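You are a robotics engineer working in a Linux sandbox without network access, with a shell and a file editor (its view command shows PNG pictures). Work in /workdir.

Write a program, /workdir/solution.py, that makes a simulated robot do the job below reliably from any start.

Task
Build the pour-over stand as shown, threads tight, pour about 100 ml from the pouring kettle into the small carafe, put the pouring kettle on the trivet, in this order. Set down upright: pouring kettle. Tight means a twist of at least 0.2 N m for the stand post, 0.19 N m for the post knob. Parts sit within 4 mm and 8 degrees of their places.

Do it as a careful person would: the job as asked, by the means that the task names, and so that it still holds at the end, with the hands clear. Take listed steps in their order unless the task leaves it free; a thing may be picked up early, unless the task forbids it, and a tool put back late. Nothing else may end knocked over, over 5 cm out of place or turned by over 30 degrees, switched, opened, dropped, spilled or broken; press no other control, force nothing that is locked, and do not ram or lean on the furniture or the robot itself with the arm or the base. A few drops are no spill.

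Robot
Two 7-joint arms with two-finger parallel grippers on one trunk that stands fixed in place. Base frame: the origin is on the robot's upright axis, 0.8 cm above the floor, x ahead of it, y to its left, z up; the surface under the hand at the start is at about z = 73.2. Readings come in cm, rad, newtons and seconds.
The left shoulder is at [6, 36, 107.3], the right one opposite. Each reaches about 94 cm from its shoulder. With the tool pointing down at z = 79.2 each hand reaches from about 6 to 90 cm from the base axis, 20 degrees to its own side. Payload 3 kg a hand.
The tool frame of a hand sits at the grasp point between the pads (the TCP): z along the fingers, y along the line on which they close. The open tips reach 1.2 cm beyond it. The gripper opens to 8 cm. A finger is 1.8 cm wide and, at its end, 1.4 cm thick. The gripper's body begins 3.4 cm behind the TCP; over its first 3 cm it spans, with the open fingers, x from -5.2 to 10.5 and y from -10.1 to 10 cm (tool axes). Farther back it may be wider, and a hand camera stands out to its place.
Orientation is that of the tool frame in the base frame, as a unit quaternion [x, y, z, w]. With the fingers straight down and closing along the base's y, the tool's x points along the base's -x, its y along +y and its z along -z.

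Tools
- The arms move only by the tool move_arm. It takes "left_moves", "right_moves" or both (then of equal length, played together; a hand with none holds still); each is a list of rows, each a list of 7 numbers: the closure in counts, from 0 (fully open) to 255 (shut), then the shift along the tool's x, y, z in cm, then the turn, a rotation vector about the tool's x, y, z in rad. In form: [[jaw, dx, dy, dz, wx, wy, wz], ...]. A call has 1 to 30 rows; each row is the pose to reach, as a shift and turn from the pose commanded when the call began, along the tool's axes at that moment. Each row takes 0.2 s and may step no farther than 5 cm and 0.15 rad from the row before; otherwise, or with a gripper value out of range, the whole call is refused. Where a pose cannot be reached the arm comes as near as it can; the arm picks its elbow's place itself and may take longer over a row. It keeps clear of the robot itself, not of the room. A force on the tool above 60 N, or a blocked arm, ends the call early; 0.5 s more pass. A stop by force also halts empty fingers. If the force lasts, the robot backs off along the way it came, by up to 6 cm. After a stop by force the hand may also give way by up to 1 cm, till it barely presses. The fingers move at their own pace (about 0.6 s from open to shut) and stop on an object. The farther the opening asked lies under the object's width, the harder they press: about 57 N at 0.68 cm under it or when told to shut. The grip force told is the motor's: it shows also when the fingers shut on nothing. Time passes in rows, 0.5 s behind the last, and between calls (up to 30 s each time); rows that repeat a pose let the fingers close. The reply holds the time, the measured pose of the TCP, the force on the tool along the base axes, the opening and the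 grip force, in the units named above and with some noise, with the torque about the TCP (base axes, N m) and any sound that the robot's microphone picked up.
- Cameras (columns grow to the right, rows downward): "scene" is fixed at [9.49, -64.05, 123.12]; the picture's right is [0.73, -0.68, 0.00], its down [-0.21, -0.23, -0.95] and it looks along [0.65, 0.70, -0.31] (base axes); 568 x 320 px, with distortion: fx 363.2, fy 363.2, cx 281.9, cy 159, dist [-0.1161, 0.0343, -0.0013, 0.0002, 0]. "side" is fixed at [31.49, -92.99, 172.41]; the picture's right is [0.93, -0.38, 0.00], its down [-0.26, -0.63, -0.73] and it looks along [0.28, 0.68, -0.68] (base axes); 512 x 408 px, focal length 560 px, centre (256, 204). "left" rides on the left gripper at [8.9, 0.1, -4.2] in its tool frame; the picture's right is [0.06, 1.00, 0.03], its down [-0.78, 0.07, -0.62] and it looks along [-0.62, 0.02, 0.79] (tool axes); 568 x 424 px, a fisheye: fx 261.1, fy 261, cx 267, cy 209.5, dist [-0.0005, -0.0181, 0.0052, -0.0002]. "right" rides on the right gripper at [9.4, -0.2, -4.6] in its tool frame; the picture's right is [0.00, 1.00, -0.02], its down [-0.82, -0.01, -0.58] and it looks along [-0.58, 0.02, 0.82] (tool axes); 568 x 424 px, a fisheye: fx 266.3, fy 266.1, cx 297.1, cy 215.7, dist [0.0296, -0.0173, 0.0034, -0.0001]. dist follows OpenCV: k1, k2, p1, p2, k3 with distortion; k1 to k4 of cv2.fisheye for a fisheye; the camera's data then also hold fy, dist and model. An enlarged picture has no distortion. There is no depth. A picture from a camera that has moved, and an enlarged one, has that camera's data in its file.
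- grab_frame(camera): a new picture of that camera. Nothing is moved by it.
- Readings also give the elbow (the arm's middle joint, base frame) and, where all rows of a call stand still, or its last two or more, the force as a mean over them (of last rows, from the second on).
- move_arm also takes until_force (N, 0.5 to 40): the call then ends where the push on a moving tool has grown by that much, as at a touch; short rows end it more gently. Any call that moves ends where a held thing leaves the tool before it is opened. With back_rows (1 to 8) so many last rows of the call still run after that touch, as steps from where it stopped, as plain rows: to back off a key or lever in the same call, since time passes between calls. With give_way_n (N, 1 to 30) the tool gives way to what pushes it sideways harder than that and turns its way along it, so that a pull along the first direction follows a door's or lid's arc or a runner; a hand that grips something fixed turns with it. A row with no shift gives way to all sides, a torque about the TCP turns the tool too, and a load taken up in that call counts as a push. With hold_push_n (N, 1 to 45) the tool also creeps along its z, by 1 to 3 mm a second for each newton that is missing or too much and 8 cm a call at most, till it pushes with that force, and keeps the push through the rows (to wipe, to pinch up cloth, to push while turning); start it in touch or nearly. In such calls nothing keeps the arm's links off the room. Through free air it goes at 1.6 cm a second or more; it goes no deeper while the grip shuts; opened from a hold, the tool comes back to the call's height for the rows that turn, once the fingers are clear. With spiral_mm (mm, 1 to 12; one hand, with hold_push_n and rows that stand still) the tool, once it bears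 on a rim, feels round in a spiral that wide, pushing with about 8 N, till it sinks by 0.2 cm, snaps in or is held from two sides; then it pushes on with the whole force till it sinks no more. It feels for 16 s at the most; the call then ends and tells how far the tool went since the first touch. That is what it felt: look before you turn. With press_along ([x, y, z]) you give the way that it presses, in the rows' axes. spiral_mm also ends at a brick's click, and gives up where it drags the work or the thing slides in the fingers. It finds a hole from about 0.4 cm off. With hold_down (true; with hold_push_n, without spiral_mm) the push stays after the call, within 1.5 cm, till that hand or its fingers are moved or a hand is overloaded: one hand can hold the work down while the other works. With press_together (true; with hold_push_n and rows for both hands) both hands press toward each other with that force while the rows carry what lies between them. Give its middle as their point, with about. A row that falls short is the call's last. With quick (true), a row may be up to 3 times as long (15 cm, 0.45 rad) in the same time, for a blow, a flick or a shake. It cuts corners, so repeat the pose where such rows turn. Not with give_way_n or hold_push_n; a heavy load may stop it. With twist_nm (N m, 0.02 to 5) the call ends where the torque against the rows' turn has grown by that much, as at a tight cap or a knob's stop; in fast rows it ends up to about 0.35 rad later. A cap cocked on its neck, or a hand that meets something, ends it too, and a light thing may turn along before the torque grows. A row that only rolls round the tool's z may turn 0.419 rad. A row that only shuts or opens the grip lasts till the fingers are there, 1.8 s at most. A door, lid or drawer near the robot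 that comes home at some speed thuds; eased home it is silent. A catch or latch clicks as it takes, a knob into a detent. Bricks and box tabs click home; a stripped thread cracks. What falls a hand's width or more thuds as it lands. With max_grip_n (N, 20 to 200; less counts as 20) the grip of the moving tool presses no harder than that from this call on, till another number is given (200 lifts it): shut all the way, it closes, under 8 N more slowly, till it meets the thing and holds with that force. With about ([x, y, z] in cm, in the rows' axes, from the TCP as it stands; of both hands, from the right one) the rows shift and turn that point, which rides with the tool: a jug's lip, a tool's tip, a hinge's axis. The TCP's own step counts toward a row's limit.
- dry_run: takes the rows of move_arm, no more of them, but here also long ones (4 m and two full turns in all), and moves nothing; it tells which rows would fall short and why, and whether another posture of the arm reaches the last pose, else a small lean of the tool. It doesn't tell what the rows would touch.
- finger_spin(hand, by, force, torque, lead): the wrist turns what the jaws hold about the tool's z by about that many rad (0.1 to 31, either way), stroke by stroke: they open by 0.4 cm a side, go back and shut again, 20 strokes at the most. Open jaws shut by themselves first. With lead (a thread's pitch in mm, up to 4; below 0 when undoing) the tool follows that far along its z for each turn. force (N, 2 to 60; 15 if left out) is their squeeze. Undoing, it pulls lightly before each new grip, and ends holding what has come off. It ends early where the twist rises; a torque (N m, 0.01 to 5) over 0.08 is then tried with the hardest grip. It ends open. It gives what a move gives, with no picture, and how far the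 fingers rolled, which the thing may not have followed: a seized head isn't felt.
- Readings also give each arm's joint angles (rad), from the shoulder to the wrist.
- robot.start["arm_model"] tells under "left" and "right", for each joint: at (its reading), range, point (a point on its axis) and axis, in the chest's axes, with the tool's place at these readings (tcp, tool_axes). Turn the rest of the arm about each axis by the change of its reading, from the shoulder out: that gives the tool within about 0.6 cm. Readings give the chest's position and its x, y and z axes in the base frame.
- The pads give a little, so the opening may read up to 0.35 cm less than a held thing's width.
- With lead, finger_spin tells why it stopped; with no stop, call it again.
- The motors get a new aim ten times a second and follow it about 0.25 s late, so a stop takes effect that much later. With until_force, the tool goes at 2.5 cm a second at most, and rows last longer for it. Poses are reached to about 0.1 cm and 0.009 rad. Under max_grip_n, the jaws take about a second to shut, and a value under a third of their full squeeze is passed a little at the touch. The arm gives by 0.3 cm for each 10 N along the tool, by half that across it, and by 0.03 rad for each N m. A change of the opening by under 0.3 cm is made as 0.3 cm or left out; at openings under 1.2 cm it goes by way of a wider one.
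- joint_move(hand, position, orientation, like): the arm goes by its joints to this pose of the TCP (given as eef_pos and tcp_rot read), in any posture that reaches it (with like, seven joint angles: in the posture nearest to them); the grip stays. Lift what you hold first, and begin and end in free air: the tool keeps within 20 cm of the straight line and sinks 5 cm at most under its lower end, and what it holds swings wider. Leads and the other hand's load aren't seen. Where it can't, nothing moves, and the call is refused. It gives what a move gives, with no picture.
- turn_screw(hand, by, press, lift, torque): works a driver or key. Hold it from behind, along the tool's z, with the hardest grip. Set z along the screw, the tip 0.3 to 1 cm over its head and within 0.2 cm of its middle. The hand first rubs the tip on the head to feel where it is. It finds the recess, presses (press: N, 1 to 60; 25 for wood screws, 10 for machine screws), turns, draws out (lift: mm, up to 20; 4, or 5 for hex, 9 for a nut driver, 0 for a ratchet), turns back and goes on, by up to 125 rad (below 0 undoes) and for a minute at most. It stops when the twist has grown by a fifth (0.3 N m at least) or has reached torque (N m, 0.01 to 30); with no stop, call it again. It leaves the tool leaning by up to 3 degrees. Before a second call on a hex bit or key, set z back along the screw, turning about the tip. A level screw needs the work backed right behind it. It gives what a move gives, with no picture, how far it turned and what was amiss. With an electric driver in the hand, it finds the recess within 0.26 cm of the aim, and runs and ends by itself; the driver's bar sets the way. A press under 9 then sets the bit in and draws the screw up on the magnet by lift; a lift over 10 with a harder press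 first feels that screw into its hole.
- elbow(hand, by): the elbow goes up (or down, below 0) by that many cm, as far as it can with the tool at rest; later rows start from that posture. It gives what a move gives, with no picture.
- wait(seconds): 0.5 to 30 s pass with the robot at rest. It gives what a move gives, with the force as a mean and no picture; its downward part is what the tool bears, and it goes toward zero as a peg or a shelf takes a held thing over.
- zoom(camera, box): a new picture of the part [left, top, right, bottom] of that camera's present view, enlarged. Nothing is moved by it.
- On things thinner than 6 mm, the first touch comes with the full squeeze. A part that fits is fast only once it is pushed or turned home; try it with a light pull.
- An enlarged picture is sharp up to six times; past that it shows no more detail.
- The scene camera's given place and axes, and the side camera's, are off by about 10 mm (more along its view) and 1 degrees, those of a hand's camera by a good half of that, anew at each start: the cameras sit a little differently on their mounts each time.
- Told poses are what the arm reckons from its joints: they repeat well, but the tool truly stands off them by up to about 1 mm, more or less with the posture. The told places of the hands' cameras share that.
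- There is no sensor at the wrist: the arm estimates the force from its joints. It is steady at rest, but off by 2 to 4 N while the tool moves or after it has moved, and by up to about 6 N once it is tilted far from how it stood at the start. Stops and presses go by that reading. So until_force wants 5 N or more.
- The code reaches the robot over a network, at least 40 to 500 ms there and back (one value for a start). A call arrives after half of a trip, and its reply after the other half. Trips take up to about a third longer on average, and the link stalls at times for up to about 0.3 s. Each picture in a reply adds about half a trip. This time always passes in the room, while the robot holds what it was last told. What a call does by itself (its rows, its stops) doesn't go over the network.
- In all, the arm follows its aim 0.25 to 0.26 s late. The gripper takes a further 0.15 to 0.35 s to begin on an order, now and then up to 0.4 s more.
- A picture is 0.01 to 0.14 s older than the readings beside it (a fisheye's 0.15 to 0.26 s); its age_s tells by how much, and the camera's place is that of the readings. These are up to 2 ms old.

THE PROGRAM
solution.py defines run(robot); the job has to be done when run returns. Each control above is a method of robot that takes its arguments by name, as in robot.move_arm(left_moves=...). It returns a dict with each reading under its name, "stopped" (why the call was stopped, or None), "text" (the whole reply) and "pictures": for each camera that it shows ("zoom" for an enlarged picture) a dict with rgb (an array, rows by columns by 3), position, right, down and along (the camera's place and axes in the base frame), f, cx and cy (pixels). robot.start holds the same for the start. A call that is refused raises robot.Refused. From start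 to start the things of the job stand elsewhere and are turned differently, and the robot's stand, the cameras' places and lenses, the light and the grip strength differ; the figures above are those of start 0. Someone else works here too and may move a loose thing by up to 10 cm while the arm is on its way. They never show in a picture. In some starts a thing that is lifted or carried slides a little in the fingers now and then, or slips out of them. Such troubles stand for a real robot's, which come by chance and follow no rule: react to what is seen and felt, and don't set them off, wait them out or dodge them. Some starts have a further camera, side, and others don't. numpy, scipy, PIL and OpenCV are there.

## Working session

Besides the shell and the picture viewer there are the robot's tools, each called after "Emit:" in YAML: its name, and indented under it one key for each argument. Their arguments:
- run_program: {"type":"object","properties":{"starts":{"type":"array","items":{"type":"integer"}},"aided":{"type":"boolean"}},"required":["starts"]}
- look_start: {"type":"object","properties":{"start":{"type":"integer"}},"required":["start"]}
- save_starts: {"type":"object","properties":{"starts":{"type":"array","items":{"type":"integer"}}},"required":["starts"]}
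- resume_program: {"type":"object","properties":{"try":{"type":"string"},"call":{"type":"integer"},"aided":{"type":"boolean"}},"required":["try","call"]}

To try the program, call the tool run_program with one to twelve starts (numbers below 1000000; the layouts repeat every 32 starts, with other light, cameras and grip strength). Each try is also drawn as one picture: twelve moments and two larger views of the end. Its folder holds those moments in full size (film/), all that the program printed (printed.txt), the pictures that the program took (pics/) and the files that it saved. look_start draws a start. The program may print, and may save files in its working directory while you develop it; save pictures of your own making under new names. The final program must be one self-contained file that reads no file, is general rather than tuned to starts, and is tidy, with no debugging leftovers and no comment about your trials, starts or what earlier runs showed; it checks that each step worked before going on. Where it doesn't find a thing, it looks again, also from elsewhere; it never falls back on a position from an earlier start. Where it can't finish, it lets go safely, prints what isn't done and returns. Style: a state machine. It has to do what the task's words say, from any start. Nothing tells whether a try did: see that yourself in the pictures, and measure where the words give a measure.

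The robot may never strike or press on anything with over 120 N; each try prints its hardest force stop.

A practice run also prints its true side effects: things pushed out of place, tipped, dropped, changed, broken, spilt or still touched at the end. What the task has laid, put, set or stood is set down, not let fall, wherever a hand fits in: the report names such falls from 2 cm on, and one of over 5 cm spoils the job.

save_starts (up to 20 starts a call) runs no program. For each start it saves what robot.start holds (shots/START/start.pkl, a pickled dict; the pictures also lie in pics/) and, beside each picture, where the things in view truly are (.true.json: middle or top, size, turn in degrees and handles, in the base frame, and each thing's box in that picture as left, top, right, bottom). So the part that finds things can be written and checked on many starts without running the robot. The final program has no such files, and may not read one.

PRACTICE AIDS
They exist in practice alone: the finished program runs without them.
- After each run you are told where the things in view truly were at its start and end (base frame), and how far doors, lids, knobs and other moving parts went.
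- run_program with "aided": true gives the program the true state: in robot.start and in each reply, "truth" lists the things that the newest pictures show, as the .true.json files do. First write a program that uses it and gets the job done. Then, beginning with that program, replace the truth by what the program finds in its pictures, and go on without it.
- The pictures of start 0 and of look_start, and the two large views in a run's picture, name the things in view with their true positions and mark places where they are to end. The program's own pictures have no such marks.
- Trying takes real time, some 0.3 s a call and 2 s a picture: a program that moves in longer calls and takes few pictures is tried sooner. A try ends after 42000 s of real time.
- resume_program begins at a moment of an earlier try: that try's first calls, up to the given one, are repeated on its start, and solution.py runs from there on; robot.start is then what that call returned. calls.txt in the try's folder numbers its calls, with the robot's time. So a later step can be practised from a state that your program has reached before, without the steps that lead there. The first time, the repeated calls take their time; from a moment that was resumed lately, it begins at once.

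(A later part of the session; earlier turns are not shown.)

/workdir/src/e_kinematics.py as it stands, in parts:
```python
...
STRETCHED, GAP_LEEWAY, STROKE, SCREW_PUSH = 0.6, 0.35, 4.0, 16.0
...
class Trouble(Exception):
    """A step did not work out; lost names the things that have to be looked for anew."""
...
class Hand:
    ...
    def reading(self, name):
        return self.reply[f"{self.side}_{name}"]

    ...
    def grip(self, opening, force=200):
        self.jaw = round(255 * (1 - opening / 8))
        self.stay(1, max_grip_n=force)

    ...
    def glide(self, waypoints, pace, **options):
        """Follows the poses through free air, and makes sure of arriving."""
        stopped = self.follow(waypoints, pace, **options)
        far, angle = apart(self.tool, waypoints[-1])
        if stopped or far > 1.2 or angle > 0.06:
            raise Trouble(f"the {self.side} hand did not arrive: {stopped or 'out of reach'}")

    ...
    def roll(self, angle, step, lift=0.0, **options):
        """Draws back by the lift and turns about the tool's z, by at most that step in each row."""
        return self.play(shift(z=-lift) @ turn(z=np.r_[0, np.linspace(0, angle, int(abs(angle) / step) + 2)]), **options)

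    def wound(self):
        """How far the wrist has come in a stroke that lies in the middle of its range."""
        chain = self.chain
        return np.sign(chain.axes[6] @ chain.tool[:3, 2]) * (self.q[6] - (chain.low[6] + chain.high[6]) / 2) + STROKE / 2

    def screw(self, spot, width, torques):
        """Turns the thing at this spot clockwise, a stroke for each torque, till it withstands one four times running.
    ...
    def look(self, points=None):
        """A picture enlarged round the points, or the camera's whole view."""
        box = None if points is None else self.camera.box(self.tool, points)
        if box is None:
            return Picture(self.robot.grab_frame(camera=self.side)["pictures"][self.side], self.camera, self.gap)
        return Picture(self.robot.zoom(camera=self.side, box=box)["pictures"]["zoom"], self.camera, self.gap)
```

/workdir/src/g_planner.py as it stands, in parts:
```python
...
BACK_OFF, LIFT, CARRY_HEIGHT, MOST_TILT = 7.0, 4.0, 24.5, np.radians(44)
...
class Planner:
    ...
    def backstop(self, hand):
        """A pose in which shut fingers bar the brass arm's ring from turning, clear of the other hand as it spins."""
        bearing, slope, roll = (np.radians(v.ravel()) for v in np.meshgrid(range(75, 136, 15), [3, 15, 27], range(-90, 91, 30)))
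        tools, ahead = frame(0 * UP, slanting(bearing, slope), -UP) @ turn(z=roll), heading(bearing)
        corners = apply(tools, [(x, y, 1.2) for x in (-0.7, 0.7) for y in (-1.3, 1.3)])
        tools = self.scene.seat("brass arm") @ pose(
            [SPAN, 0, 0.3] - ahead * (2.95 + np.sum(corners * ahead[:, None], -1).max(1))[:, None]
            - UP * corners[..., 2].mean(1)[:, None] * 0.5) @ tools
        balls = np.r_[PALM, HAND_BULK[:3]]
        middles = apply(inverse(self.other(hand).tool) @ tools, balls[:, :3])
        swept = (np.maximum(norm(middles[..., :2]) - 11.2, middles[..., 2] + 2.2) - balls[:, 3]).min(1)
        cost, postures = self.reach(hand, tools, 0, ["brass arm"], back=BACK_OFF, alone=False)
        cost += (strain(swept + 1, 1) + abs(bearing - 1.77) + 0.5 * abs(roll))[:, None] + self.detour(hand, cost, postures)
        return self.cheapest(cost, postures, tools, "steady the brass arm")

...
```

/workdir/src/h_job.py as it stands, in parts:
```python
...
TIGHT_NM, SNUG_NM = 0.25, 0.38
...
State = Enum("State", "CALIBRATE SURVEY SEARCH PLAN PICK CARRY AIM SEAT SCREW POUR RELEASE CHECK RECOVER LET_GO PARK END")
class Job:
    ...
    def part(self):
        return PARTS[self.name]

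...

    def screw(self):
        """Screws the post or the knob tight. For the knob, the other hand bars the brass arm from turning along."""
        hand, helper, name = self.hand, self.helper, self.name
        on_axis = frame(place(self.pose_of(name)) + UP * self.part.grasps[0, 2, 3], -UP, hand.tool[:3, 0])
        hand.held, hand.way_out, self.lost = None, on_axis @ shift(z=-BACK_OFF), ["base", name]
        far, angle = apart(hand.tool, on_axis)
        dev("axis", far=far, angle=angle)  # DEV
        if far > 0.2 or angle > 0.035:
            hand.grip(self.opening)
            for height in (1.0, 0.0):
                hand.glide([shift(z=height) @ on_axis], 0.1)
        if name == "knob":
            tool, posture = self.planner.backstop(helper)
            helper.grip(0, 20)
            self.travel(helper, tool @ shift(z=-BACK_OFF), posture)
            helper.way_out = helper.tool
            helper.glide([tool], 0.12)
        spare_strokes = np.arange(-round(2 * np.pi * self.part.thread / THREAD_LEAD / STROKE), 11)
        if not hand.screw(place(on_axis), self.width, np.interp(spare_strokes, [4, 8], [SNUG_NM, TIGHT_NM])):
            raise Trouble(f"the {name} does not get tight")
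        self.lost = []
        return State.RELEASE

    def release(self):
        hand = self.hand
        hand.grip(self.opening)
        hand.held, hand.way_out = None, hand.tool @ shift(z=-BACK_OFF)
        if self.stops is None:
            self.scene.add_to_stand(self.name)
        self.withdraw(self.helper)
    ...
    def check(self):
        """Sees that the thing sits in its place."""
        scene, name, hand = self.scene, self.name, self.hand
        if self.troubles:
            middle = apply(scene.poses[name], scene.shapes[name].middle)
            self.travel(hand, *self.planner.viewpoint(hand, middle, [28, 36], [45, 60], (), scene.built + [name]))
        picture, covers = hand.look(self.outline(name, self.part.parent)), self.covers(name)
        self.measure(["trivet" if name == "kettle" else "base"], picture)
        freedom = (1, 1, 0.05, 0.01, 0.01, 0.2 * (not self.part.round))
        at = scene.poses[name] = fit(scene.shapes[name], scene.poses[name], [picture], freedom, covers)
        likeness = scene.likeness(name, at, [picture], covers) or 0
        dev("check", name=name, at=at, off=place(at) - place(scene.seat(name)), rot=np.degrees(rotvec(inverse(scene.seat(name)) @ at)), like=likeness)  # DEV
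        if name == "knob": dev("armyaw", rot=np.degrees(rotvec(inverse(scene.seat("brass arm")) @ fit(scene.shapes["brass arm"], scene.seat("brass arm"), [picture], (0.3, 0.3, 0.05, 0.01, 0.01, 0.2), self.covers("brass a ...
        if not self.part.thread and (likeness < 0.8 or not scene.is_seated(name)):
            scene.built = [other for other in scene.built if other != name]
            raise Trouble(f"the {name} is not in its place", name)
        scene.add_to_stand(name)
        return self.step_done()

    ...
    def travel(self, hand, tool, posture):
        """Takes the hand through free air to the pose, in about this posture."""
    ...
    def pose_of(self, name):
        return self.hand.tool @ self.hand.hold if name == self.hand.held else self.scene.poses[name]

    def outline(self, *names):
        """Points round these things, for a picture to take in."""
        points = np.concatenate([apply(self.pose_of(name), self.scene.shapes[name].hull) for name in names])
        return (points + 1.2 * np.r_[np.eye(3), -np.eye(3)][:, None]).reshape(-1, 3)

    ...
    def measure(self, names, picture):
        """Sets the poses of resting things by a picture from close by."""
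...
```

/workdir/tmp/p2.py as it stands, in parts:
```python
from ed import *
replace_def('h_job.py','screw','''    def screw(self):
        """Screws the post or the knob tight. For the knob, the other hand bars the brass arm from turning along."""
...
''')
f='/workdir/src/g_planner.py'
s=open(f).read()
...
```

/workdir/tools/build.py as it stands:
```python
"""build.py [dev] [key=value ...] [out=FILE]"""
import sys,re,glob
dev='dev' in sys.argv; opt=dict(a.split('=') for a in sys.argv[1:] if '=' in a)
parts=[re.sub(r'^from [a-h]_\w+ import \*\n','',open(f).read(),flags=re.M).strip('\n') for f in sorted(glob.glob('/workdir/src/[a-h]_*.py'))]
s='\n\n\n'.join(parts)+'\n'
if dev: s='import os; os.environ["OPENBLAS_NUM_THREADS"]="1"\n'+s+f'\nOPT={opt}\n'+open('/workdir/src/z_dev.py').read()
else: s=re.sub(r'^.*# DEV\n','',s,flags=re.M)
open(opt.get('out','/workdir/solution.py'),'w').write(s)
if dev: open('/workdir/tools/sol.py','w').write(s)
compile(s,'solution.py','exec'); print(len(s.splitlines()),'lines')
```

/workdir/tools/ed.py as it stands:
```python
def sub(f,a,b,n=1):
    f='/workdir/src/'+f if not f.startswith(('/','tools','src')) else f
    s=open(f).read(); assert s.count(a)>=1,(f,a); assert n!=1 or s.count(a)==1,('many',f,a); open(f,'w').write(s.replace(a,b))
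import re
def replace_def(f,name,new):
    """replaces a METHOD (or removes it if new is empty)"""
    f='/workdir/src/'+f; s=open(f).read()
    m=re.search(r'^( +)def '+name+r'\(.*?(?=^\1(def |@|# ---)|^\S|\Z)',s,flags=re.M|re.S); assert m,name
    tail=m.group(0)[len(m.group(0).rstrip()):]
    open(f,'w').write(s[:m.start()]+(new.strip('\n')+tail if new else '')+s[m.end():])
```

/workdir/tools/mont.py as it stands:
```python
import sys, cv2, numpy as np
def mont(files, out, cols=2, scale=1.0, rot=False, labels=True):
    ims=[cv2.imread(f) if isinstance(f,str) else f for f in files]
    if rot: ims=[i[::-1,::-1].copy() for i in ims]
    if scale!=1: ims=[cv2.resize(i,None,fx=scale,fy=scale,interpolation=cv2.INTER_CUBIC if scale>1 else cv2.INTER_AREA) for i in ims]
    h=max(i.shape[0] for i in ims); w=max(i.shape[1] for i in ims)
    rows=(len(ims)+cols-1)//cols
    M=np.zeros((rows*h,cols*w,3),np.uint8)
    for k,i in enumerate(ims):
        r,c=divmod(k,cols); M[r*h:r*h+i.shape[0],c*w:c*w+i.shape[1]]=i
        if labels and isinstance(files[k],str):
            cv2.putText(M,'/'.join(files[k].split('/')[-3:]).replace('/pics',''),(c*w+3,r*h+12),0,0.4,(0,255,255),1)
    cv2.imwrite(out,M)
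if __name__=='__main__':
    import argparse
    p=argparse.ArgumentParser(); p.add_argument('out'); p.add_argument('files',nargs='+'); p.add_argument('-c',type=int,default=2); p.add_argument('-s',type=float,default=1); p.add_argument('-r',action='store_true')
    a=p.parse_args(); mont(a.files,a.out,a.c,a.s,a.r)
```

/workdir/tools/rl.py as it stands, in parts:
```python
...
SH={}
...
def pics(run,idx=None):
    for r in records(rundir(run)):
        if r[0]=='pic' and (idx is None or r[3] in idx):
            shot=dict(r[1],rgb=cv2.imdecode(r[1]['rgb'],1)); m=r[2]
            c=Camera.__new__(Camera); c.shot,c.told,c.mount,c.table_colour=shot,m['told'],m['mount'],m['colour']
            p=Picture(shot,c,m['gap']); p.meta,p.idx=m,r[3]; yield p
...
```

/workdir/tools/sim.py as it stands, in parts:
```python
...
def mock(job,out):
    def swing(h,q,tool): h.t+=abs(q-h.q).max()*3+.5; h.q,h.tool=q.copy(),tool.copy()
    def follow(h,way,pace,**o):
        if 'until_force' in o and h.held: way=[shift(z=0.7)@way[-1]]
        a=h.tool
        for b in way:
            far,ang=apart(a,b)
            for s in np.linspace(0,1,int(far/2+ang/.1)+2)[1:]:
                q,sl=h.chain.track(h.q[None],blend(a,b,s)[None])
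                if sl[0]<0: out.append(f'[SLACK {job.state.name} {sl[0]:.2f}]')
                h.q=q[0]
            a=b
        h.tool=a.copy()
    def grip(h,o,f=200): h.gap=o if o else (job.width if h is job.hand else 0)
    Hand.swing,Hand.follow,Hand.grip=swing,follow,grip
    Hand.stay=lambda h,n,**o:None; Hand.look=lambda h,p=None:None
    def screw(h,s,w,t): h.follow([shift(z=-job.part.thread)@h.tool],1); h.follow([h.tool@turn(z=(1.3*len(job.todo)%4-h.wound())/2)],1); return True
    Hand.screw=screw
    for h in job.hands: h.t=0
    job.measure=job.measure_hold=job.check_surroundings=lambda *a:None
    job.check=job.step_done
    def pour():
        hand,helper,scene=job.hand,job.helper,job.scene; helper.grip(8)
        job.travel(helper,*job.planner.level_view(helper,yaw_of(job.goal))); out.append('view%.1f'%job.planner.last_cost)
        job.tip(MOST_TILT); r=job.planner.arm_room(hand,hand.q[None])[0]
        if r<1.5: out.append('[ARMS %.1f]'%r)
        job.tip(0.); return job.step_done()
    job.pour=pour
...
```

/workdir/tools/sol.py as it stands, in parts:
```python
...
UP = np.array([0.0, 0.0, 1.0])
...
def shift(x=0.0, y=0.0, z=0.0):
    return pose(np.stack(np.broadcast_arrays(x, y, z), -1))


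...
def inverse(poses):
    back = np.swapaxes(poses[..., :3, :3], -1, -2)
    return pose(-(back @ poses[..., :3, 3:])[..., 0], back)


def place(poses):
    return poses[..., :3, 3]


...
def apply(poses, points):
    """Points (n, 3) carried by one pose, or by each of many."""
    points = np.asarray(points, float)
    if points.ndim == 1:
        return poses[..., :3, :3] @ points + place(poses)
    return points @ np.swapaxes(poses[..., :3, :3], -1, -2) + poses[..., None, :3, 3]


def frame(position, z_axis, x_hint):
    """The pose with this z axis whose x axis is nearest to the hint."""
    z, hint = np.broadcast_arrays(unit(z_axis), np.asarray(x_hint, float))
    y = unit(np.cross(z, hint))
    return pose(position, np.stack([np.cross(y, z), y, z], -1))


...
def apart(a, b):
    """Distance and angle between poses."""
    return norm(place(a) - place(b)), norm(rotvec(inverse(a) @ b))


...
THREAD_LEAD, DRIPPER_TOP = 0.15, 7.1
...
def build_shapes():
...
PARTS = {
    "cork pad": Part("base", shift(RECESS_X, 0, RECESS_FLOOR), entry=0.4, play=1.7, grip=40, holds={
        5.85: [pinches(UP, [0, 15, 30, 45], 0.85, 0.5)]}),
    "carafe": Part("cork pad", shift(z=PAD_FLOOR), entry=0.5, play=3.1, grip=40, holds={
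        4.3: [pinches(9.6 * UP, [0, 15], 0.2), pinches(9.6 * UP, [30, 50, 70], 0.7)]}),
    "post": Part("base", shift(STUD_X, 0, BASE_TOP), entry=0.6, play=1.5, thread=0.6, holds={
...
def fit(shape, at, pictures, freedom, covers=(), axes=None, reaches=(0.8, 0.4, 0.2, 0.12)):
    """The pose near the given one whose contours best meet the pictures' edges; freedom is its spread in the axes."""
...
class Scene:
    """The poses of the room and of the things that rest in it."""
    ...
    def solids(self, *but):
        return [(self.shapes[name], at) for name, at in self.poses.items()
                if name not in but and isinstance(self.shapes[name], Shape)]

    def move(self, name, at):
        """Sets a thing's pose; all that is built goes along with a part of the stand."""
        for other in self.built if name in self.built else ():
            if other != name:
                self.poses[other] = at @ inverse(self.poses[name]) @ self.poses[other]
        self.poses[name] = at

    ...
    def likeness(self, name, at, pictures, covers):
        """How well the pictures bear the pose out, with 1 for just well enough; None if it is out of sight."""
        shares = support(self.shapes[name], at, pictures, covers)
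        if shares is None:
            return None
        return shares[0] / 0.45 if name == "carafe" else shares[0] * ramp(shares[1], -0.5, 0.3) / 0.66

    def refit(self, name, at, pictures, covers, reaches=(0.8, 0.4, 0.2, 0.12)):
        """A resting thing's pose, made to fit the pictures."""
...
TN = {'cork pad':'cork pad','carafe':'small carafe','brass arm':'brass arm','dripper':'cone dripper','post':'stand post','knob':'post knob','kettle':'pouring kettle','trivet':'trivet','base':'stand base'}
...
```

```bash
cd /workdir/tools && cat > chk.py <<'E'
"""chk.py RUN...: replays the CHECK fits"""
from rl import *
for run in [os.path.basename(d) for a in sys.argv[1:] for d in sorted(glob.glob(f'/workdir/runs/{a}*'))]:
    for p in pics(run):
        m=p.meta
        if m['state']!='CHECK': continue
        sc=Scene.__new__(Scene); sc.shapes=SH.setdefault('s',None) or SH.update(s=build_shapes()) or SH['s']; sc.poses=dict(m['poses']); sc.built=m['built']
        n=m['step'][0]; b='trivet' if n=='kettle' else 'base'
        sc.move(b,sc.refit(b,sc.poses[b],[p],sc.solids(b))); out=[]
        for fr,ax in (((1,1,.05,.01,.01,.2*(not PARTS[n].round)),None),((.1,.1,.03,.05,.05,.2*(not PARTS[n].round)),sc.poses[n]),((.05,.05,.02,.05,.05,.2*(not PARTS[n].round)),sc.poses[n])):
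            at=fit(sc.shapes[n],sc.poses[n],[p],fr,sc.solids(n),ax); t=m['truth'].get(TN[n])
            out.append('%.2f %s t%.1f'%(sc.likeness(n,at,[p],sc.solids(n)) or 0,(apply(at,sc.shapes[n].middle)-t['centre']) if t else None,np.degrees(np.arccos(at[2,2]))))
        print(run[:3]+run[9:],p.idx,n[:6],*out,sep=' | ')
E
python chk.py 037 042 029 030
```

```text
0370 | 24 | cork p | 1.27 [ 0.13  0.12 -0.18] t0.0 | 0.96 [ 0.28  0.3  -0.18] t0.6 | 0.95 [ 0.29  0.3  -0.18] t0.8
0370 | 55 | carafe | 1.85 [-0.03 -0.03 -0.09] t0.2 | 1.70 [-0.12 -0.02 -0.09] t1.0 | 1.58 [-0.12 -0.   -0.09] t1.3
03713 | 22 | cork p | 1.34 [ 0.04  0.07 -0.12] t0.1 | 1.35 [ 0.03  0.1  -0.13] t0.7 | 1.35 [ 0.01  0.14 -0.13] t0.8
03713 | 31 | carafe | 1.83 [ 0.09  0.06 -0.24] t0.1 | 1.81 [ 0.08  0.09 -0.24] t0.5 | 1.79 [ 0.08  0.09 -0.24] t0.7
03713 | 72 | post | 1.47 [ 0.06  0.12 -0.08] t0.3 | 1.37 [-0.    0.19 -0.08] t0.3 | 1.22 [ 0.    0.22 -0.08] t0.5
03713 | 80 | brass  | 1.02 [-0.03  0.12  0.27] t0.0 | 1.43 [ 0.05  0.04 -0.  ] t2.8 | 1.40 [ 0.05 -0.02 -0.02] t3.0
03713 | 101 | knob | 1.39 [0.02 0.15 0.02] t0.0 | 1.37 [0.03 0.15 0.02] t0.2 | 1.38 [0.04 0.16 0.02] t0.3
03713 | 108 | drippe | 1.37 [ 0.18 -0.06 -0.09] t0.4 | 0.85 [ 0.03  0.17 -0.12] t0.7 | 0.83 [ 0.02  0.19 -0.12] t0.6
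0372 | 30 | cork p | 1.23 [-0.    0.02 -0.08] t0.0 | 1.27 [ 0.    0.04 -0.08] t0.5 | 1.29 [ 0.01  0.1  -0.08] t0.9
0372 | 40 | carafe | 1.54 [-0.03  0.1  -0.28] t0.1 | 1.43 [-0.19  0.23 -0.29] t1.2 | 1.47 [-0.17  0.21 -0.29] t1.4
0374 | 24 | cork p | 1.24 [ 0.01 -0.11 -0.1 ] t0.0 | 1.28 [-0.01 -0.08 -0.11] t0.5 | 1.26 [-0.05 -0.03 -0.11] t0.8
0374 | 34 | carafe | 1.39 [ 0.56 -0.29 -0.41] t0.1 | 1.63 [ 0.37 -0.2  -0.42] t2.1 | 1.62 [ 0.36 -0.2  -0.42] t2.0
0377 | 31 | cork p | 1.38 [ 0.03  0.07 -0.15] t0.1 | 1.34 [ 0.    0.14 -0.15] t1.1 | 1.24 [-0.02  0.23 -0.16] t0.5
0377 | 40 | carafe | 1.82 [ 0.04  0.1  -0.37] t0.1 | 1.81 [ 0.1   0.12 -0.36] t0.4 | 1.79 [ 0.1   0.13 -0.36] t0.5
0379 | 22 | cork p | 1.11 [ 0.01  0.06 -0.15] t0.1 | 1.15 [ 0.05  0.14 -0.16] t1.2 | 1.01 [ 0.09  0.23 -0.15] t0.7
0379 | 81 | carafe | 1.74 [-0.03 -0.02 -0.36] t0.2 | 1.51 [ 0.13 -0.01 -0.37] t1.4 | 1.49 [ 0.15 -0.01 -0.37] t1.4
0379 | 123 | post | 1.46 [-0.11  0.03 -0.21] t0.1 | 1.45 [-0.12  0.02 -0.21] t0.5 | 1.46 [-0.12  0.03 -0.21] t0.6
0379 | 133 | brass  | 1.24 [0.01 0.01 0.13] t0.1 | 1.38 [-0.11 -0.05 -0.04] t1.9 | 1.39 [-0.1  -0.03 -0.02] t1.8
0420 | 7 | post | 1.33 [ 0.   -0.05  0.07] t0.1 | 1.42 [-0.09 -0.07  0.07] t0.6 | 1.39 [-0.1  -0.06  0.07] t0.7
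0420 | 15 | brass  | 0.84 [-0.43  0.56  0.42] t0.2 | 1.45 [-0.1   0.12  0.13] t3.0 | 1.45 [-0.12  0.13  0.14] t2.9
0420 | 18 | brass  | 1.47 [0.02 0.06 0.02] t2.4 | 1.47 [ 0.06  0.05 -0.04] t3.0 | 1.46 [ 0.06  0.05 -0.04] t3.1
0420 | 37 | knob | 1.45 [0.08 0.14 0.17] t0.0 | 1.42 [0.01 0.12 0.17] t0.7 | 1.13 [-0.04  0.12  0.17] t0.4
0420 | 45 | drippe | 1.47 [ 0.   -0.02  0.03] t0.2 | 1.41 [-0.08 -0.03  0.03] t1.1 | 1.30 [-0.12 -0.05  0.03] t1.7
02910 | 0 | post | 1.40 [-0.14 -0.09  0.02] t0.1 | 1.38 [-0.12 -0.05  0.02] t0.6 | 1.15 [-0.12 -0.03  0.02] t0.8
02910 | 9 | brass  | 0.98 [ 0.08 -0.03  0.37] t0.0 | 1.39 [ 0.02 -0.15  0.11] t2.7 | 1.28 [ 0.03 -0.21  0.09] t2.9
03010 | 0 | knob | 1.45 [-0.12  0.06  0.12] t0.0 | 1.45 [-0.13  0.08  0.12] t0.3 | 1.43 [-0.14  0.1   0.12] t0.6
03010 | 7 | drippe | 1.49 [-0.05 -0.03  0.09] t0.2 | 1.49 [-0.02 -0.03  0.08] t0.7 | 1.49 [ 0.   -0.02  0.08] t1.0
03010 | 37 | kettle | 1.39 [-0.12 -0.03  0.01] t0.1 | 1.38 [-0.13 -0.02  0.01] t0.2 | 1.36 [-0.14 -0.02  0.01] t0.4
```

```bash
cd /workdir && cat > tmp/p.py <<'E'
from ed import *
replace_def('e_kinematics.py','screw','''    def stroke(self, spot, width, torque):
        """Turns the thing at this spot clockwise by one stroke, with a push that keeps the base from turning along.
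        Tells whether it withstood the torque four times running, and where the spot is now."""
        self.grip(0)
        if abs(self.gap - width) > GAP_LEEWAY:
            raise Trouble("the fingers missed the thing to be screwed")
        before, top = self.wound(), self.tool[2, 3]
        firm = all("torque" in (self.roll(angle, step, hold_push_n=SCREW_PUSH, twist_nm=torque) or "")
                   for angle, step in [(np.clip(STROKE - before, 0.1, STROKE), 0.16), (0.3, 0.03), (0.15, 0.02), (0.15, 0.02)])
        spot = spot - UP * np.clip(top - self.tool[2, 3], 0, (self.wound() - before) * THREAD_LEAD / (2 * np.pi))
        dev("stroke", turned=self.wound() - before, dz=top - self.tool[2, 3], firm=firm, off=place(self.tool) - spot, force=self.reading("force"), gap=self.gap)  # DEV
        self.grip(width + 1.4)
        self.roll(0 if firm else -self.wound(), 0.4, 0.08 * SCREW_PUSH)  # the push has left the arm's aim below the hand
        self.glide([frame(spot, -UP, self.tool[:3, 0])], 0.2)
        return firm, spot
''')
replace_def('h_job.py','screw','''    def screw(self):
        """Screws the post or the knob tight. For the knob, the other hand bars the brass arm from turning along."""
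        hand, helper, name, scene = self.hand, self.helper, self.name, self.scene
        spot = place(self.pose_of(name)) + UP * self.part.grasps[0, 2, 3]
        on_axis = frame(spot, -UP, hand.tool[:3, 0])
        hand.held, hand.way_out, self.lost = None, on_axis @ shift(z=-BACK_OFF), ["base", name]
        far, angle = apart(hand.tool, on_axis)
        dev("axis", far=far, angle=angle)  # DEV
        if far > 0.2 or angle > 0.035:
            hand.grip(self.opening)
            for height in (1.0, 0.0):
                hand.glide([shift(z=height) @ on_axis], 0.1)
        if name == "knob":
            tool, posture = self.planner.backstop(helper)
            helper.grip(0, 20)
            self.travel(helper, tool @ shift(z=-BACK_OFF), posture)
            helper.way_out, on_base = helper.tool, inverse(scene.poses["base"]) @ tool
            helper.glide([tool], 0.12)
        for spare in range(-round(2 * np.pi * self.part.thread / THREAD_LEAD / STROKE), 11):
            firm, spot = hand.stroke(spot, self.width, np.interp(spare, [4, 8], [SNUG_NM, TIGHT_NM]))
            if firm:
                dev("screw", spare=spare)  # DEV
                self.lost = []
                return State.RELEASE
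            if name == "knob" and spare >= -1:
                self.measure(["base"], hand.look(self.outline("base")))
                helper.glide([scene.poses["base"] @ on_base], 0.12)
        raise Trouble(f"the {name} does not get tight")
''')
sub('h_job.py','''        freedom = (1, 1, 0.05, 0.01, 0.01, 0.2 * (not self.part.round))
        at = scene.poses[name] = fit(scene.shapes[name], scene.poses[name], [picture], freedom, covers)
''','''        freedom = (0.1, 0.1, 0.03, 0.05, 0.05, 0.2) if name == "brass arm" else (1, 1, 0.05, 0.01, 0.01, 0.2 * (name == "kettle"))
        at = scene.poses[name] = fit(scene.shapes[name], scene.poses[name], [picture], freedom, covers, scene.poses[name])
''')
sub('g_planner.py','ahead * (2.95 + np.sum','ahead * (3.0 + np.sum')
E
PYTHONPATH=tools python tmp/p.py && python tools/build.py dev
sed -i 's/^    def screw(h,s,w,t)\(.*\)return True/    def stroke(h,s,w,t)\1return True,s/; s/^    Hand.screw=screw/    Hand.stroke=stroke/' tools/sim.py; cd tools; time python sim.py post
```

```text
1924 lines
0 post:Rv8.0 post:R1.6 bras:R2.5 knob:L2.1 stop2.7 drip:L1.7 kett:R2.7 view2.7 | swing 100 cpu 17
1 post:Lv8.5 post:L1.7 bras:L1.8 knob:L2.1 stop2.6 drip:L1.7 kett:L3.1 view3.1 | swing 89 cpu 16
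2 post:Rv15.4 post:Rv8.0 post:R1.7 bras:L1.7 knob:L2.1 stop3.6 drip:L1.7 kett:R2.8 view2.8 | swing 120 cpu 27
3 post:Lv18.1 post:Lv10.4 post:L1.6 bras:L2.5 knob:L2.1 stop2.8 drip:L1.8 kett:L3.9 view3.9 | swing 97 cpu 25
4 drip:Lv6.6 post:Lv9.3 post:L2.1 bras:L2.8 knob:L3.2 stop3.4 drip:L1.7 kett:R2.8 view2.8 | swing 117 cpu 22
5 drip:Rv6.6 post:Lv11.3 post:L1.7 bras:L1.7 knob:L2.1 stop2.9 drip:R1.8 kett:R2.8 view2.8 | swing 106 cpu 25
6 post:Lv14.2 post:L1.7 bras:L2.1 knob:Lv7.7 knob:L2.3 stop3.2 drip:L1.7 kett:R3.7 view3.7 | swing 107 cpu 16
7 drip:Lv6.9 post:Lv19.1 post:Lv11.3 post:L1.9 bras:R2.8 knob:Lv10.4 knob:L2.1 stop2.8 drip:R1.7 kett:R3.0 view3.0 | swing 137 cpu 31
8 post:Rv11.7 post:R1.7 bras:R1.7 knob:R2.1 stop5.1 drip:R2.1 kett:R2.6 view2.6 | swing 108 cpu 15
9 post:Rv8.2 post:R1.6 bras:R1.7 knob:R2.1 stop5.1 drip:R1.9 kett:R3.6 view3.6 | swing 102 cpu 18
10 post:Lv9.5 post:L1.6 bras:L1.7 knob:L2.1 stop2.8 drip:L1.8 kett:L1.9 view1.9 | swing 99 cpu 18
11 knob:Lv7.7 post:Lv8.6 post:L1.6 bras:L2.0 knob:L2.1 stop2.9 drip:L1.8 kett:L2.0 view2.0 | swing 124 cpu 19
12 post:Lv11.8 post:R1.6 bras:R2.4 drip:Lv6.5 knob:Lv7.7 knob:L2.1 stop3.3 drip:L1.7 kett:R2.6 view2.6 | swing 141 cpu 22
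13 post:Lv8.5 post:L1.7 bras:L1.7 knob:Lv11.3 knob:L2.2 stop2.9 drip:L2.0 kett:Rv8.2 kett:R2.3 view2.3 | swing 124 cpu 21
14 post:Lv13.5 post:L1.9 bras:L4.4 knob:L2.5 stop3.6 drip:L1.7 kett:R2.2 view2.2 | swing 109 cpu 16
15 post:Lv14.5 post:L1.7 bras:L2.9 knob:L2.2 stop3.3 drip:L1.7 kett:R2.7 view2.7 | swing 106 cpu 12
real	2m48.630s
user	5m24.156s
sys	0m0.364s
```

```bash
cd /workdir && python tools/build.py dev bad=4
```

```text
1924 lines
```

Emit:
run_program:
  starts: [0,1,3,5,7,8]
  aided: true

```text
start 0: the program ran to its end; ended at 453 s after 263 calls; force stops 0; side effects: po arm is still touched; picture: runs/043_start0/film.png
truly, at the start (base frame, cm): cork pad middle [62.5, 13.9, 73.9], turned -75.0 degrees; small carafe middle [70.0, 16.1, 79.3], turned -132.0 degrees; brass arm middle [59.6, -2.7, 74.2], turned 116.0 degrees; cone dripper middle [81.8, 12.9, 76.7], turned -177.0 degrees; stand post middle [62.6, 27.8, 74.6], turned -170.0 degrees; post knob middle [58.8, 20.1, 74.1], turned -63.0 degrees; pouring kettle middle [76.2, -31.9, 78.3], turned -170.0 degrees; trivet top [71.3, -19.2, 73.9], turned 174.0 degrees
truly, at the end (base frame, cm): cork pad middle [77.2, -6.1, 75.3], turned -63.0 degrees; small carafe middle [77.1, -6.0, 81.8], turned -165.0 degrees; brass arm middle [51.6, -22.5, 123.5], turned 153.0 degrees; cone dripper middle [81.8, 12.9, 76.7], turned -177.0 degrees; stand post middle [73.0, 2.1, 83.9], turned -62.0 degrees; post knob middle [58.8, 20.1, 74.1], turned -63.0 degrees; pouring kettle middle [76.2, -31.9, 78.3], turned -170.0 degrees; trivet top [71.3, -19.2, 73.9], turned 174.0 degrees
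truly, parts that move: sample box inner wall turns from 90 (shut) to 0 (open) degrees: -0 at the start, -0 to -0 on the way, -0 at the end; sample box wall top turns from 90 (shut) to 0 (open) degrees: -0 at the start, -0 to -0 on the way, -0 at the end; sample box front wall turns from 90 (shut) to 0 (open) degrees: -0 at the start, -0 to -0 on the way, -0 at the end; sample box left front ear turns from 90 (shut) to 0 (open) degrees: -0 at the start, -0 to -0 on the way, -0 at the end; sample box right front ear turns from 90 (shut) to 0 (open) degrees: -0 at the start, -0 to -0 on the way, -0 at the end; sample box right side turns from 90 (shut) to 0 (open) degrees: -0 at the start, -0 to -0 on the way, -0 at the end
Trouble in CHECK: the base is not where it was
Trouble in SCREW: the fingers missed the thing to be screwed
Trouble in CARRY: it found no way there; nothing moved
Trouble in CARRY: it found no way there; nothing moved
Trouble in CARRY: it found no way there; nothing moved
poured 0 cpu 40

start 1: the program ran to its end; ended at 488 s after 301 calls; force stops 0; side effects: po nut is still touched; picture: runs/043_start1/film.png
truly, at the start (base frame, cm): cork pad middle [66.8, 25.3, 73.9], turned -93.0 degrees; small carafe middle [73.5, 40.3, 79.4], turned -32.0 degrees; brass arm middle [67.0, 9.7, 74.2], turned -76.0 degrees; cone dripper middle [89.3, 29.6, 76.8], turned -49.0 degrees; stand post middle [72.3, 32.6, 74.7], turned 141.0 degrees; post knob middle [60.7, 35.6, 74.2], turned 170.0 degrees; pouring kettle middle [79.8, -18.2, 78.4], turned -162.0 degrees; trivet top [71.8, -7.5, 74.0], turned -155.0 degrees
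truly, at the end (base frame, cm): cork pad middle [83.1, 8.7, 75.3], turned -173.0 degrees; small carafe middle [82.9, 8.6, 81.9], turned -142.0 degrees; brass arm middle [80.6, 11.4, 90.5], turned -50.0 degrees; cone dripper middle [89.3, 29.6, 76.8], turned -49.0 degrees; stand post middle [77.1, 15.6, 84.0], turned -108.0 degrees; post knob middle [77.0, 15.8, 97.8], turned 166.0 degrees; pouring kettle middle [79.8, -18.2, 78.4], turned -162.0 degrees; trivet top [71.8, -7.5, 74.0], turned -155.0 degrees; stand base middle [81.0, 11.0, 74.7], turned -49.0 degrees; trivet middle [71.8, -7.5, 73.6], turned -65.0 degrees; pour-over stand leaflet middle [110.0, 18.9, 86.5], turned -84.0 degrees
truly, parts that move: sample box inner wall turns from 90 (shut) to 0 (open) degrees: -0 at the start, -0 to -0 on the way, -0 at the end; sample box wall top turns from 90 (shut) to 0 (open) degrees: -0 at the start, -0 to -0 on the way, -0 at the end; sample box right front ear turns from 90 (shut) to 0 (open) degrees: -0 at the start, -0 to -0 on the way, -0 at the end
Trouble in CHECK: the base is not where it was
Trouble in CHECK: the base is not where it was
Trouble in CHECK: the base is not where it was
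Trouble in AIM: the brass arm is not where it was
Trouble in AIM: the brass arm is not where it was
poured 0 cpu 50

start 3: the program ran to its end; ended at 901 s after 482 calls; force stops 0; side effects: po kettle is still touched; picture: runs/043_start3/film.png
truly, at the start (base frame, cm): cork pad middle [64.7, 41.9, 75.6], turned 124.0 degrees; small carafe middle [67.3, 27.8, 81.0], turned 48.0 degrees; brass arm middle [61.8, 12.7, 75.9], turned -87.0 degrees; cone dripper middle [74.9, 44.2, 78.4], turned -90.0 degrees; stand post middle [52.1, 42.1, 76.2], turned 61.0 degrees; post knob middle [54.9, 34.0, 75.8], turned -155.0 degrees; pouring kettle middle [79.1, -12.0, 80.0], turned 114.0 degrees; trivet top [63.7, -2.0, 75.6], turned -179.0 degrees
truly, at the end (base frame, cm): cork pad middle [74.3, 12.3, 77.0], turned 107.0 degrees; small carafe middle [74.5, 12.4, 83.5], turned 30.0 degrees; brass arm middle [73.7, 16.1, 92.4], turned -76.0 degrees; cone dripper middle [74.6, 12.3, 93.7], turned -168.0 degrees; stand post middle [72.3, 21.3, 85.6], turned -116.0 degrees; post knob middle [72.3, 21.3, 94.3], turned 137.0 degrees; pouring kettle middle [79.6, 21.4, 101.4], turned 56.0 degrees; trivet top [63.7, -2.0, 75.6], turned -179.0 degrees; trivet middle [63.7, -2.0, 75.3], turned -89.0 degrees; pour-over stand leaflet middle [102.2, 17.7, 88.1], turned -82.0 degrees; sample box inner wall middle [77.8, -25.8, 75.0], turned to -0.0 degrees (shut 90.0, open 0.0); sample box wall top middle [78.2, -28.7, 75.0], turned to -0.0 degrees (shut 90.0, open 0.0); stand base middle [73.7, 15.4, 76.4], turned -77.0 degrees; sample box front wall middle [78.6, -31.7, 75.0], turned to -0.0 degrees (shut 90.0, open 0.0); sample box right front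 ear middle [67.9, -33.3, 75.0], turned to -0.0 degrees (shut 90.0, open 0.0); sample tin middle [94.5, -24.2, 75.9], turned -128.0 degrees
truly, parts that move: sample box inner wall turns from 90 (shut) to 0 (open) degrees: -0 at the start, -0 to -0 on the way, -0 at the end; sample box wall top turns from 90 (shut) to 0 (open) degrees: -0 at the start, -0 to -0 on the way, -0 at the end; sample box front wall turns from 90 (shut) to 0 (open) degrees: -0 at the start, -0 to -0 on the way, -0 at the end; sample box left front ear turns from 90 (shut) to 0 (open) degrees: -0 at the start, -0 to -0 on the way, -0 at the end; sample box right front ear turns from 90 (shut) to 0 (open) degrees: -0 at the start, -0 to -0 on the way, -0 at the end; sample box right side turns from 90 (shut) to 0 (open) degrees: -0 at the start, -0 to -0 on the way, -0 at the end; sample box right back ear turns from 90 (shut) to 0 (open) degrees: 0 at the start, 0 to 0 on the way, 0 at the end
Trouble in AIM: the brass arm is not where it was
Trouble in AIM: the brass arm is not where it was
Traceback (most recent call last):
  File "solution.py", line 1922, in run
    try: job.run(); print('poured %.0f' % job.poured, 'cpu %.0f' % time.process_time())
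         ~~~~~~~^^
  File "solution.py", line 1448, in run
    self.state = self.advance()
                 ~~~~~~~~~~~~^^
  File "solution.py", line 1910, in traced
    pickle.dump(('snap', D.t, snapshot(job), D.calls), D.rec)
    ~~~~~~~~~~~^^^^^^^^^^^^^^^^^^^^^^^^^^^^^^^^^^^^^^^^^^^^^^
_pickle.PicklingError: Can't pickle <class '<run_path>.Picture'>: import of module '<run_path>' failed

start 5: the program ran to its end; ended at 487 s after 302 calls; force stops 0; side effects: po nut is still touched; picture: runs/043_start5/film.png
truly, at the start (base frame, cm): cork pad middle [59.7, 18.9, 74.9], turned -106.0 degrees; small carafe middle [61.8, 36.4, 80.3], turned -125.0 degrees; brass arm middle [56.7, 7.5, 75.2], turned -70.0 degrees; cone dripper middle [70.3, 22.7, 77.8], turned 102.0 degrees; stand post middle [84.3, 22.6, 75.6], turned 54.0 degrees; post knob middle [59.0, 26.8, 75.1], turned 11.0 degrees; pouring kettle middle [65.4, -24.3, 79.3], turned 9.0 degrees; trivet top [60.0, -9.5, 74.9], turned 167.0 degrees
truly, at the end (base frame, cm): cork pad middle [72.1, 1.8, 76.3], turned -139.0 degrees; small carafe middle [72.2, 1.9, 82.8], turned 172.0 degrees; brass arm middle [71.4, 5.5, 91.5], turned -78.0 degrees; cone dripper middle [83.4, -26.0, 77.8], turned 133.0 degrees; stand post middle [70.3, 10.8, 84.9], turned -138.0 degrees; post knob middle [70.3, 11.0, 98.8], turned 7.0 degrees; pouring kettle middle [65.4, -24.3, 79.3], turned 9.0 degrees; trivet top [60.0, -9.5, 74.9], turned 167.0 degrees; stand base middle [71.5, 4.9, 75.7], turned -78.0 degrees; trivet middle [60.0, -9.5, 74.6], turned -103.0 degrees; pour-over stand leaflet middle [102.3, 14.7, 87.5], turned -94.0 degrees
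truly, parts that move: sample box inner wall turns from 90 (shut) to 0 (open) degrees: -0 at the start, -0 to -0 on the way, -0 at the end; sample box wall top turns from 90 (shut) to 0 (open) degrees: -0 at the start, -0 to -0 on the way, -0 at the end; sample box front wall turns from 90 (shut) to 0 (open) degrees: -0 at the start, -0 to -0 on the way, -0 at the end; sample box left front ear turns from 90 (shut) to 0 (open) degrees: -0 at the start, -0 to -0 on the way, -0 at the end; sample box right front ear turns from 90 (shut) to 0 (open) degrees: -0 at the start, -0 to -0 on the way, -0 at the end; sample box left side turns from 90 (shut) to 0 (open) degrees: -0 at the start, -0 to -0 on the way, -0 at the end; sample box right side turns from 90 (shut) to 0 (open) degrees: -0 at the start, -0 to -0 on the way, -0 at the end; sample box back wall turns from 90 (shut) to 0 (open) degrees: -0 at the start, -0 to -0 on the way, -0 at the end
Trouble in PICK: the brass arm is not where it was
Trouble in PICK: the brass arm is not where it was
Trouble in PICK: the brass arm is not where it was
Trouble in AIM: the brass arm is not where it was
Trouble in AIM: the brass arm is not where it was
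poured 0 cpu 54

start 7: the program ran to its end; ended at 1067 s after 576 calls; force stops 0; side effects: po kettle is still touched; picture: runs/043_start7/film.png
truly, at the start (base frame, cm): cork pad middle [52.7, 18.4, 75.3], turned -60.0 degrees; small carafe middle [59.6, 27.1, 80.8], turned 109.0 degrees; brass arm middle [57.6, 5.7, 75.6], turned -65.0 degrees; cone dripper middle [72.7, 29.4, 78.2], turned -89.0 degrees; stand post middle [69.3, 36.7, 75.9], turned -129.0 degrees; post knob middle [67.1, 18.3, 75.6], turned 158.0 degrees; pouring kettle middle [69.1, -24.8, 79.8], turned 7.0 degrees; trivet top [63.6, -10.5, 75.4], turned -167.0 degrees; trivet middle [63.6, -10.5, 75.0], turned -77.0 degrees
truly, at the end (base frame, cm): cork pad middle [73.7, 3.6, 76.7], turned -116.0 degrees; small carafe middle [73.6, 3.7, 83.3], turned 82.0 degrees; brass arm middle [71.6, 6.8, 92.2], turned -56.0 degrees; cone dripper middle [73.8, 3.6, 93.5], turned -68.0 degrees; stand post middle [68.5, 11.2, 85.4], turned -153.0 degrees; post knob middle [68.5, 11.2, 94.1], turned 139.0 degrees; pouring kettle middle [76.4, -6.4, 101.4], turned -77.0 degrees; trivet top [63.6, -10.5, 75.4], turned -167.0 degrees; stand base middle [71.9, 6.2, 76.1], turned -56.0 degrees; pour-over stand leaflet middle [100.4, 9.3, 87.9], turned -80.0 degrees; trivet middle [63.6, -10.5, 75.0], turned -77.0 degrees; sample box inner wall middle [77.6, -35.1, 74.8], turned to -0.0 degrees (shut 90.0, open 0.0); sample box wall top middle [78.2, -38.0, 74.8], turned to -0.0 degrees (shut 90.0, open 0.0); sample box front wall middle [78.7, -40.9, 74.8], turned to -0.0 degrees (shut 90.0, open 0.0); sample box left front ear middle [89.3, -39.1, 74.8], turned to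 -0.0 degrees (shut 90.0, open 0.0); sample box right front ear middle [68.1, -43.0, 74.8], turned to -0.0 degrees (shut 90.0, open 0.0)
truly, parts that move: sample box inner wall turns from 90 (shut) to 0 (open) degrees: -0 at the start, -0 to -0 on the way, -0 at the end; sample box wall top turns from 90 (shut) to 0 (open) degrees: -0 at the start, -0 to -0 on the way, -0 at the end; sample box front wall turns from 90 (shut) to 0 (open) degrees: -0 at the start, -0 to -0 on the way, -0 at the end; sample box left front ear turns from 90 (shut) to 0 (open) degrees: -0 at the start, -0 to -0 on the way, -0 at the end; sample box right front ear turns from 90 (shut) to 0 (open) degrees: -0 at the start, -0 to -0 on the way, -0 at the end; sample box right side turns from 90 (shut) to 0 (open) degrees: -0 at the start, -0 to -0 on the way, -0 at the end; sample box left side turns from 90 (shut) to 0 (open) degrees: -0 at the start, -0 to -0 on the way, -0 at the end
Trouble in SEARCH: not found: post
Trouble in PICK: the fingers missed the brass arm
Traceback (most recent call last):
  File "solution.py", line 1922, in run
    try: job.run(); print('poured %.0f' % job.poured, 'cpu %.0f' % time.process_time())
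         ~~~~~~~^^
  File "solution.py", line 1448, in run
    self.state = self.advance()
                 ~~~~~~~~~~~~^^
  File "solution.py", line 1910, in traced
    pickle.dump(('snap', D.t, snapshot(job), D.calls), D.rec)
    ~~~~~~~~~~~^^^^^^^^^^^^^^^^^^^^^^^^^^^^^^^^^^^^^^^^^^^^^^
_pickle.PicklingError: Can't pickle <class '<run_path>.Picture'>: import of module '<run_path>' failed

start 8: the program ran to its end; ended at 818 s after 413 calls; force stops 0; side effects: none; picture: runs/043_start8/film.png
truly, at the start (base frame, cm): cork pad middle [63.4, -7.0, 74.0], turned -89.0 degrees; small carafe middle [67.0, 5.3, 79.5], turned -16.0 degrees; brass arm middle [58.6, -17.2, 74.3], turned -96.0 degrees; cone dripper middle [85.3, -9.8, 76.9], turned -164.0 degrees; stand post middle [72.0, -9.6, 74.7], turned 28.0 degrees; post knob middle [61.5, 1.0, 74.3], turned -115.0 degrees; pouring kettle middle [58.5, -51.6, 78.4], turned 9.0 degrees; trivet top [56.0, -34.2, 74.0], turned 147.0 degrees
truly, at the end (base frame, cm): cork pad middle [71.3, -26.6, 75.4], turned -91.0 degrees; small carafe middle [71.4, -26.7, 82.0], turned -39.0 degrees; brass arm middle [74.2, -24.1, 90.8], turned -144.0 degrees; cone dripper middle [71.0, -26.3, 92.2], turned -169.0 degrees; stand post middle [78.6, -20.9, 84.1], turned 112.0 degrees; post knob middle [78.6, -20.9, 92.8], turned 175.0 degrees; pouring kettle middle [58.5, -51.6, 78.4], turned 9.0 degrees; trivet top [56.0, -34.2, 74.0], turned 147.0 degrees; sample box inner wall middle [60.1, -63.7, 73.5], turned to -0.0 degrees (shut 90.0, open 0.0); sample box wall top middle [59.4, -66.6, 73.5], turned to -0.0 degrees (shut 90.0, open 0.0); trivet middle [56.0, -34.2, 73.7], turned -123.0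 degrees; sample box left front ear middle [69.1, -72.3, 73.5], turned to -0.0 degrees (shut 90.0, open 0.0); sample box front wall middle [58.6, -69.4, 73.5], turned to -0.0 degrees (shut 90.0, open 0.0); sample tin middle [78.3, -71.9, 74.4], turned 169.0 degrees; stand base middle [73.8, -24.6, 74.8], turned -142.0 degrees; sample box right front ear middle [48.2, -66.8, 73.5], turned to -0.0 degrees (shut 90.0, open 0.0)
truly, parts that move: sample box inner wall turns from 90 (shut) to 0 (open) degrees: -0 at the start, -0 to -0 on the way, -0 at the end; sample box wall top turns from 90 (shut) to 0 (open) degrees: -0 at the start, -0 to -0 on the way, -0 at the end; sample box left front ear turns from 90 (shut) to 0 (open) degrees: -0 at the start, -0 to -0 on the way, -0 at the end; sample box front wall turns from 90 (shut) to 0 (open) degrees: -0 at the start, -0 to -0 on the way, -0 at the end; sample box right front ear turns from 90 (shut) to 0 (open) degrees: -0 at the start, -0 to -0 on the way, -0 at the end
Trouble in PICK: the cork pad is not where it was
Trouble in CHECK: the carafe is not in its place
Trouble in PICK: the dripper has been moved
Trouble in PICK: the kettle is not where it was
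Trouble in PICK: the kettle is not where it was
poured 0 cpu 50
```

```bash
cd /workdir
python tools/brief.py 043 12
```

```text
0 CARRY brass arm left  call 259 t 452.1 spare=-6 poured 0 cpu 40
   CHECK cork pad right  call 75 t 105.1: Trouble in CHECK: the base is not where it was
   SCREW post right  call 157 t 235.9: ! move_arm  stopped in row 9 (right hand): the held thing left the tool; the commanded pose is now the measured one {}
   SCREW post right  call 157 t 235.9: Trouble in SCREW: the fingers missed the thing to be screwed
   CARRY brass arm left  call 256 t 448.4: REFUSED joint_move it found no way there; nothing moved
   CARRY brass arm left  call 256 t 448.4: Trouble in CARRY: it found no way there; nothing moved
   CARRY brass arm left  call 258 t 452.1: REFUSED joint_move it found no way there; nothing moved
   CARRY brass arm left  call 258 t 452.1: Trouble in CARRY: it found no way there; nothing moved
   CARRY brass arm left  call 259 t 452.1: REFUSED joint_move it found no way there; nothing moved
   CARRY brass arm left  call 259 t 452.1: Trouble in CARRY: it found no way there; nothing moved
1 AIM knob left  call 298 t 487.5 spare=2 poured 0 cpu 50
   CARRY carafe left  call 69 t 107.0: hold p26 carafe by=[0.18 0.   0.8 ] rot=[ 0.02 -0.79  0.24] like=1.72 k=2 err=[ 0.05  0.07 -0.04]
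   CHECK post left  call 178 t 313.1: Trouble in CHECK: the base is not where it was
   CHECK post left  call 200 t 341.7: Trouble in CHECK: the base is not where it was
   CHECK post left  call 220 t 369.4: Trouble in CHECK: the base is not where it was
   AIM brass arm left  call 255 t 425.0: hold p71 brass arm by=[ 0.    0.   -0.01] rot=[-0.06  5.31 -0.62] like=1.2 k=7 err=[-0.05  0.05 -0.03]
   AIM knob left  call 282 t 468.6: Trouble in AIM: the brass arm is not where it was
   AIM knob left  call 298 t 487.5: Trouble in AIM: the brass arm is not where it was
3 POUR water left  call 415 t 806.7 spare=3 spare=3 yaw1.54
   AIM knob left  call 246 t 452.1: Trouble in AIM: the brass arm is not where it was
   AIM knob left  call 264 t 473.8: Trouble in AIM: the brass arm is not where it was
   POUR water left  call 415 t 806.7: _pickle.PicklingError: Can't pickle <class '<run_path>.Picture'>: import of module '<run_path>' failed
5 AIM knob left  call 299 t 486.1 spare=0 poured 0 cpu 54
   PICK brass arm left  call 199 t 348.0: Trouble in PICK: the brass arm is not where it was
   PICK brass arm left  call 214 t 366.6: Trouble in PICK: the brass arm is not where it was
   PICK brass arm left  call 229 t 384.1: Trouble in PICK: the brass arm is not where it was
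   AIM knob left  call 281 t 465.6: Trouble in AIM: the brass arm is not where it was
   AIM knob left  call 299 t 486.1: Trouble in AIM: the brass arm is not where it was
7 POUR water right  call 498 t 954.2 spare=0 spare=3 yaw1.65
   SEARCH cork pad left  call 36 t 41.7: Trouble in SEARCH: not found: post
   PICK brass arm right  call 251 t 448.6: Trouble in PICK: the fingers missed the brass arm
   POUR water right  call 498 t 954.2: _pickle.PicklingError: Can't pickle <class '<run_path>.Picture'>: import of module '<run_path>' failed
8 PICK water right  call 408 t 809.0 spare=1 spare=2 yaw-0.98 poured 0 cpu 50
   PICK cork pad right  call 45 t 64.1: Trouble in PICK: the cork pad is not where it was
   CHECK carafe right  call 110 t 181.0: Trouble in CHECK: the carafe is not in its place
   PICK dripper right  call 351 t 714.0: Trouble in PICK: the dripper has been moved
   PICK water right  call 393 t 788.2: Trouble in PICK: the kettle is not where it was
   PICK water right  call 408 t 809.0: Trouble in PICK: the kettle is not where it was
```

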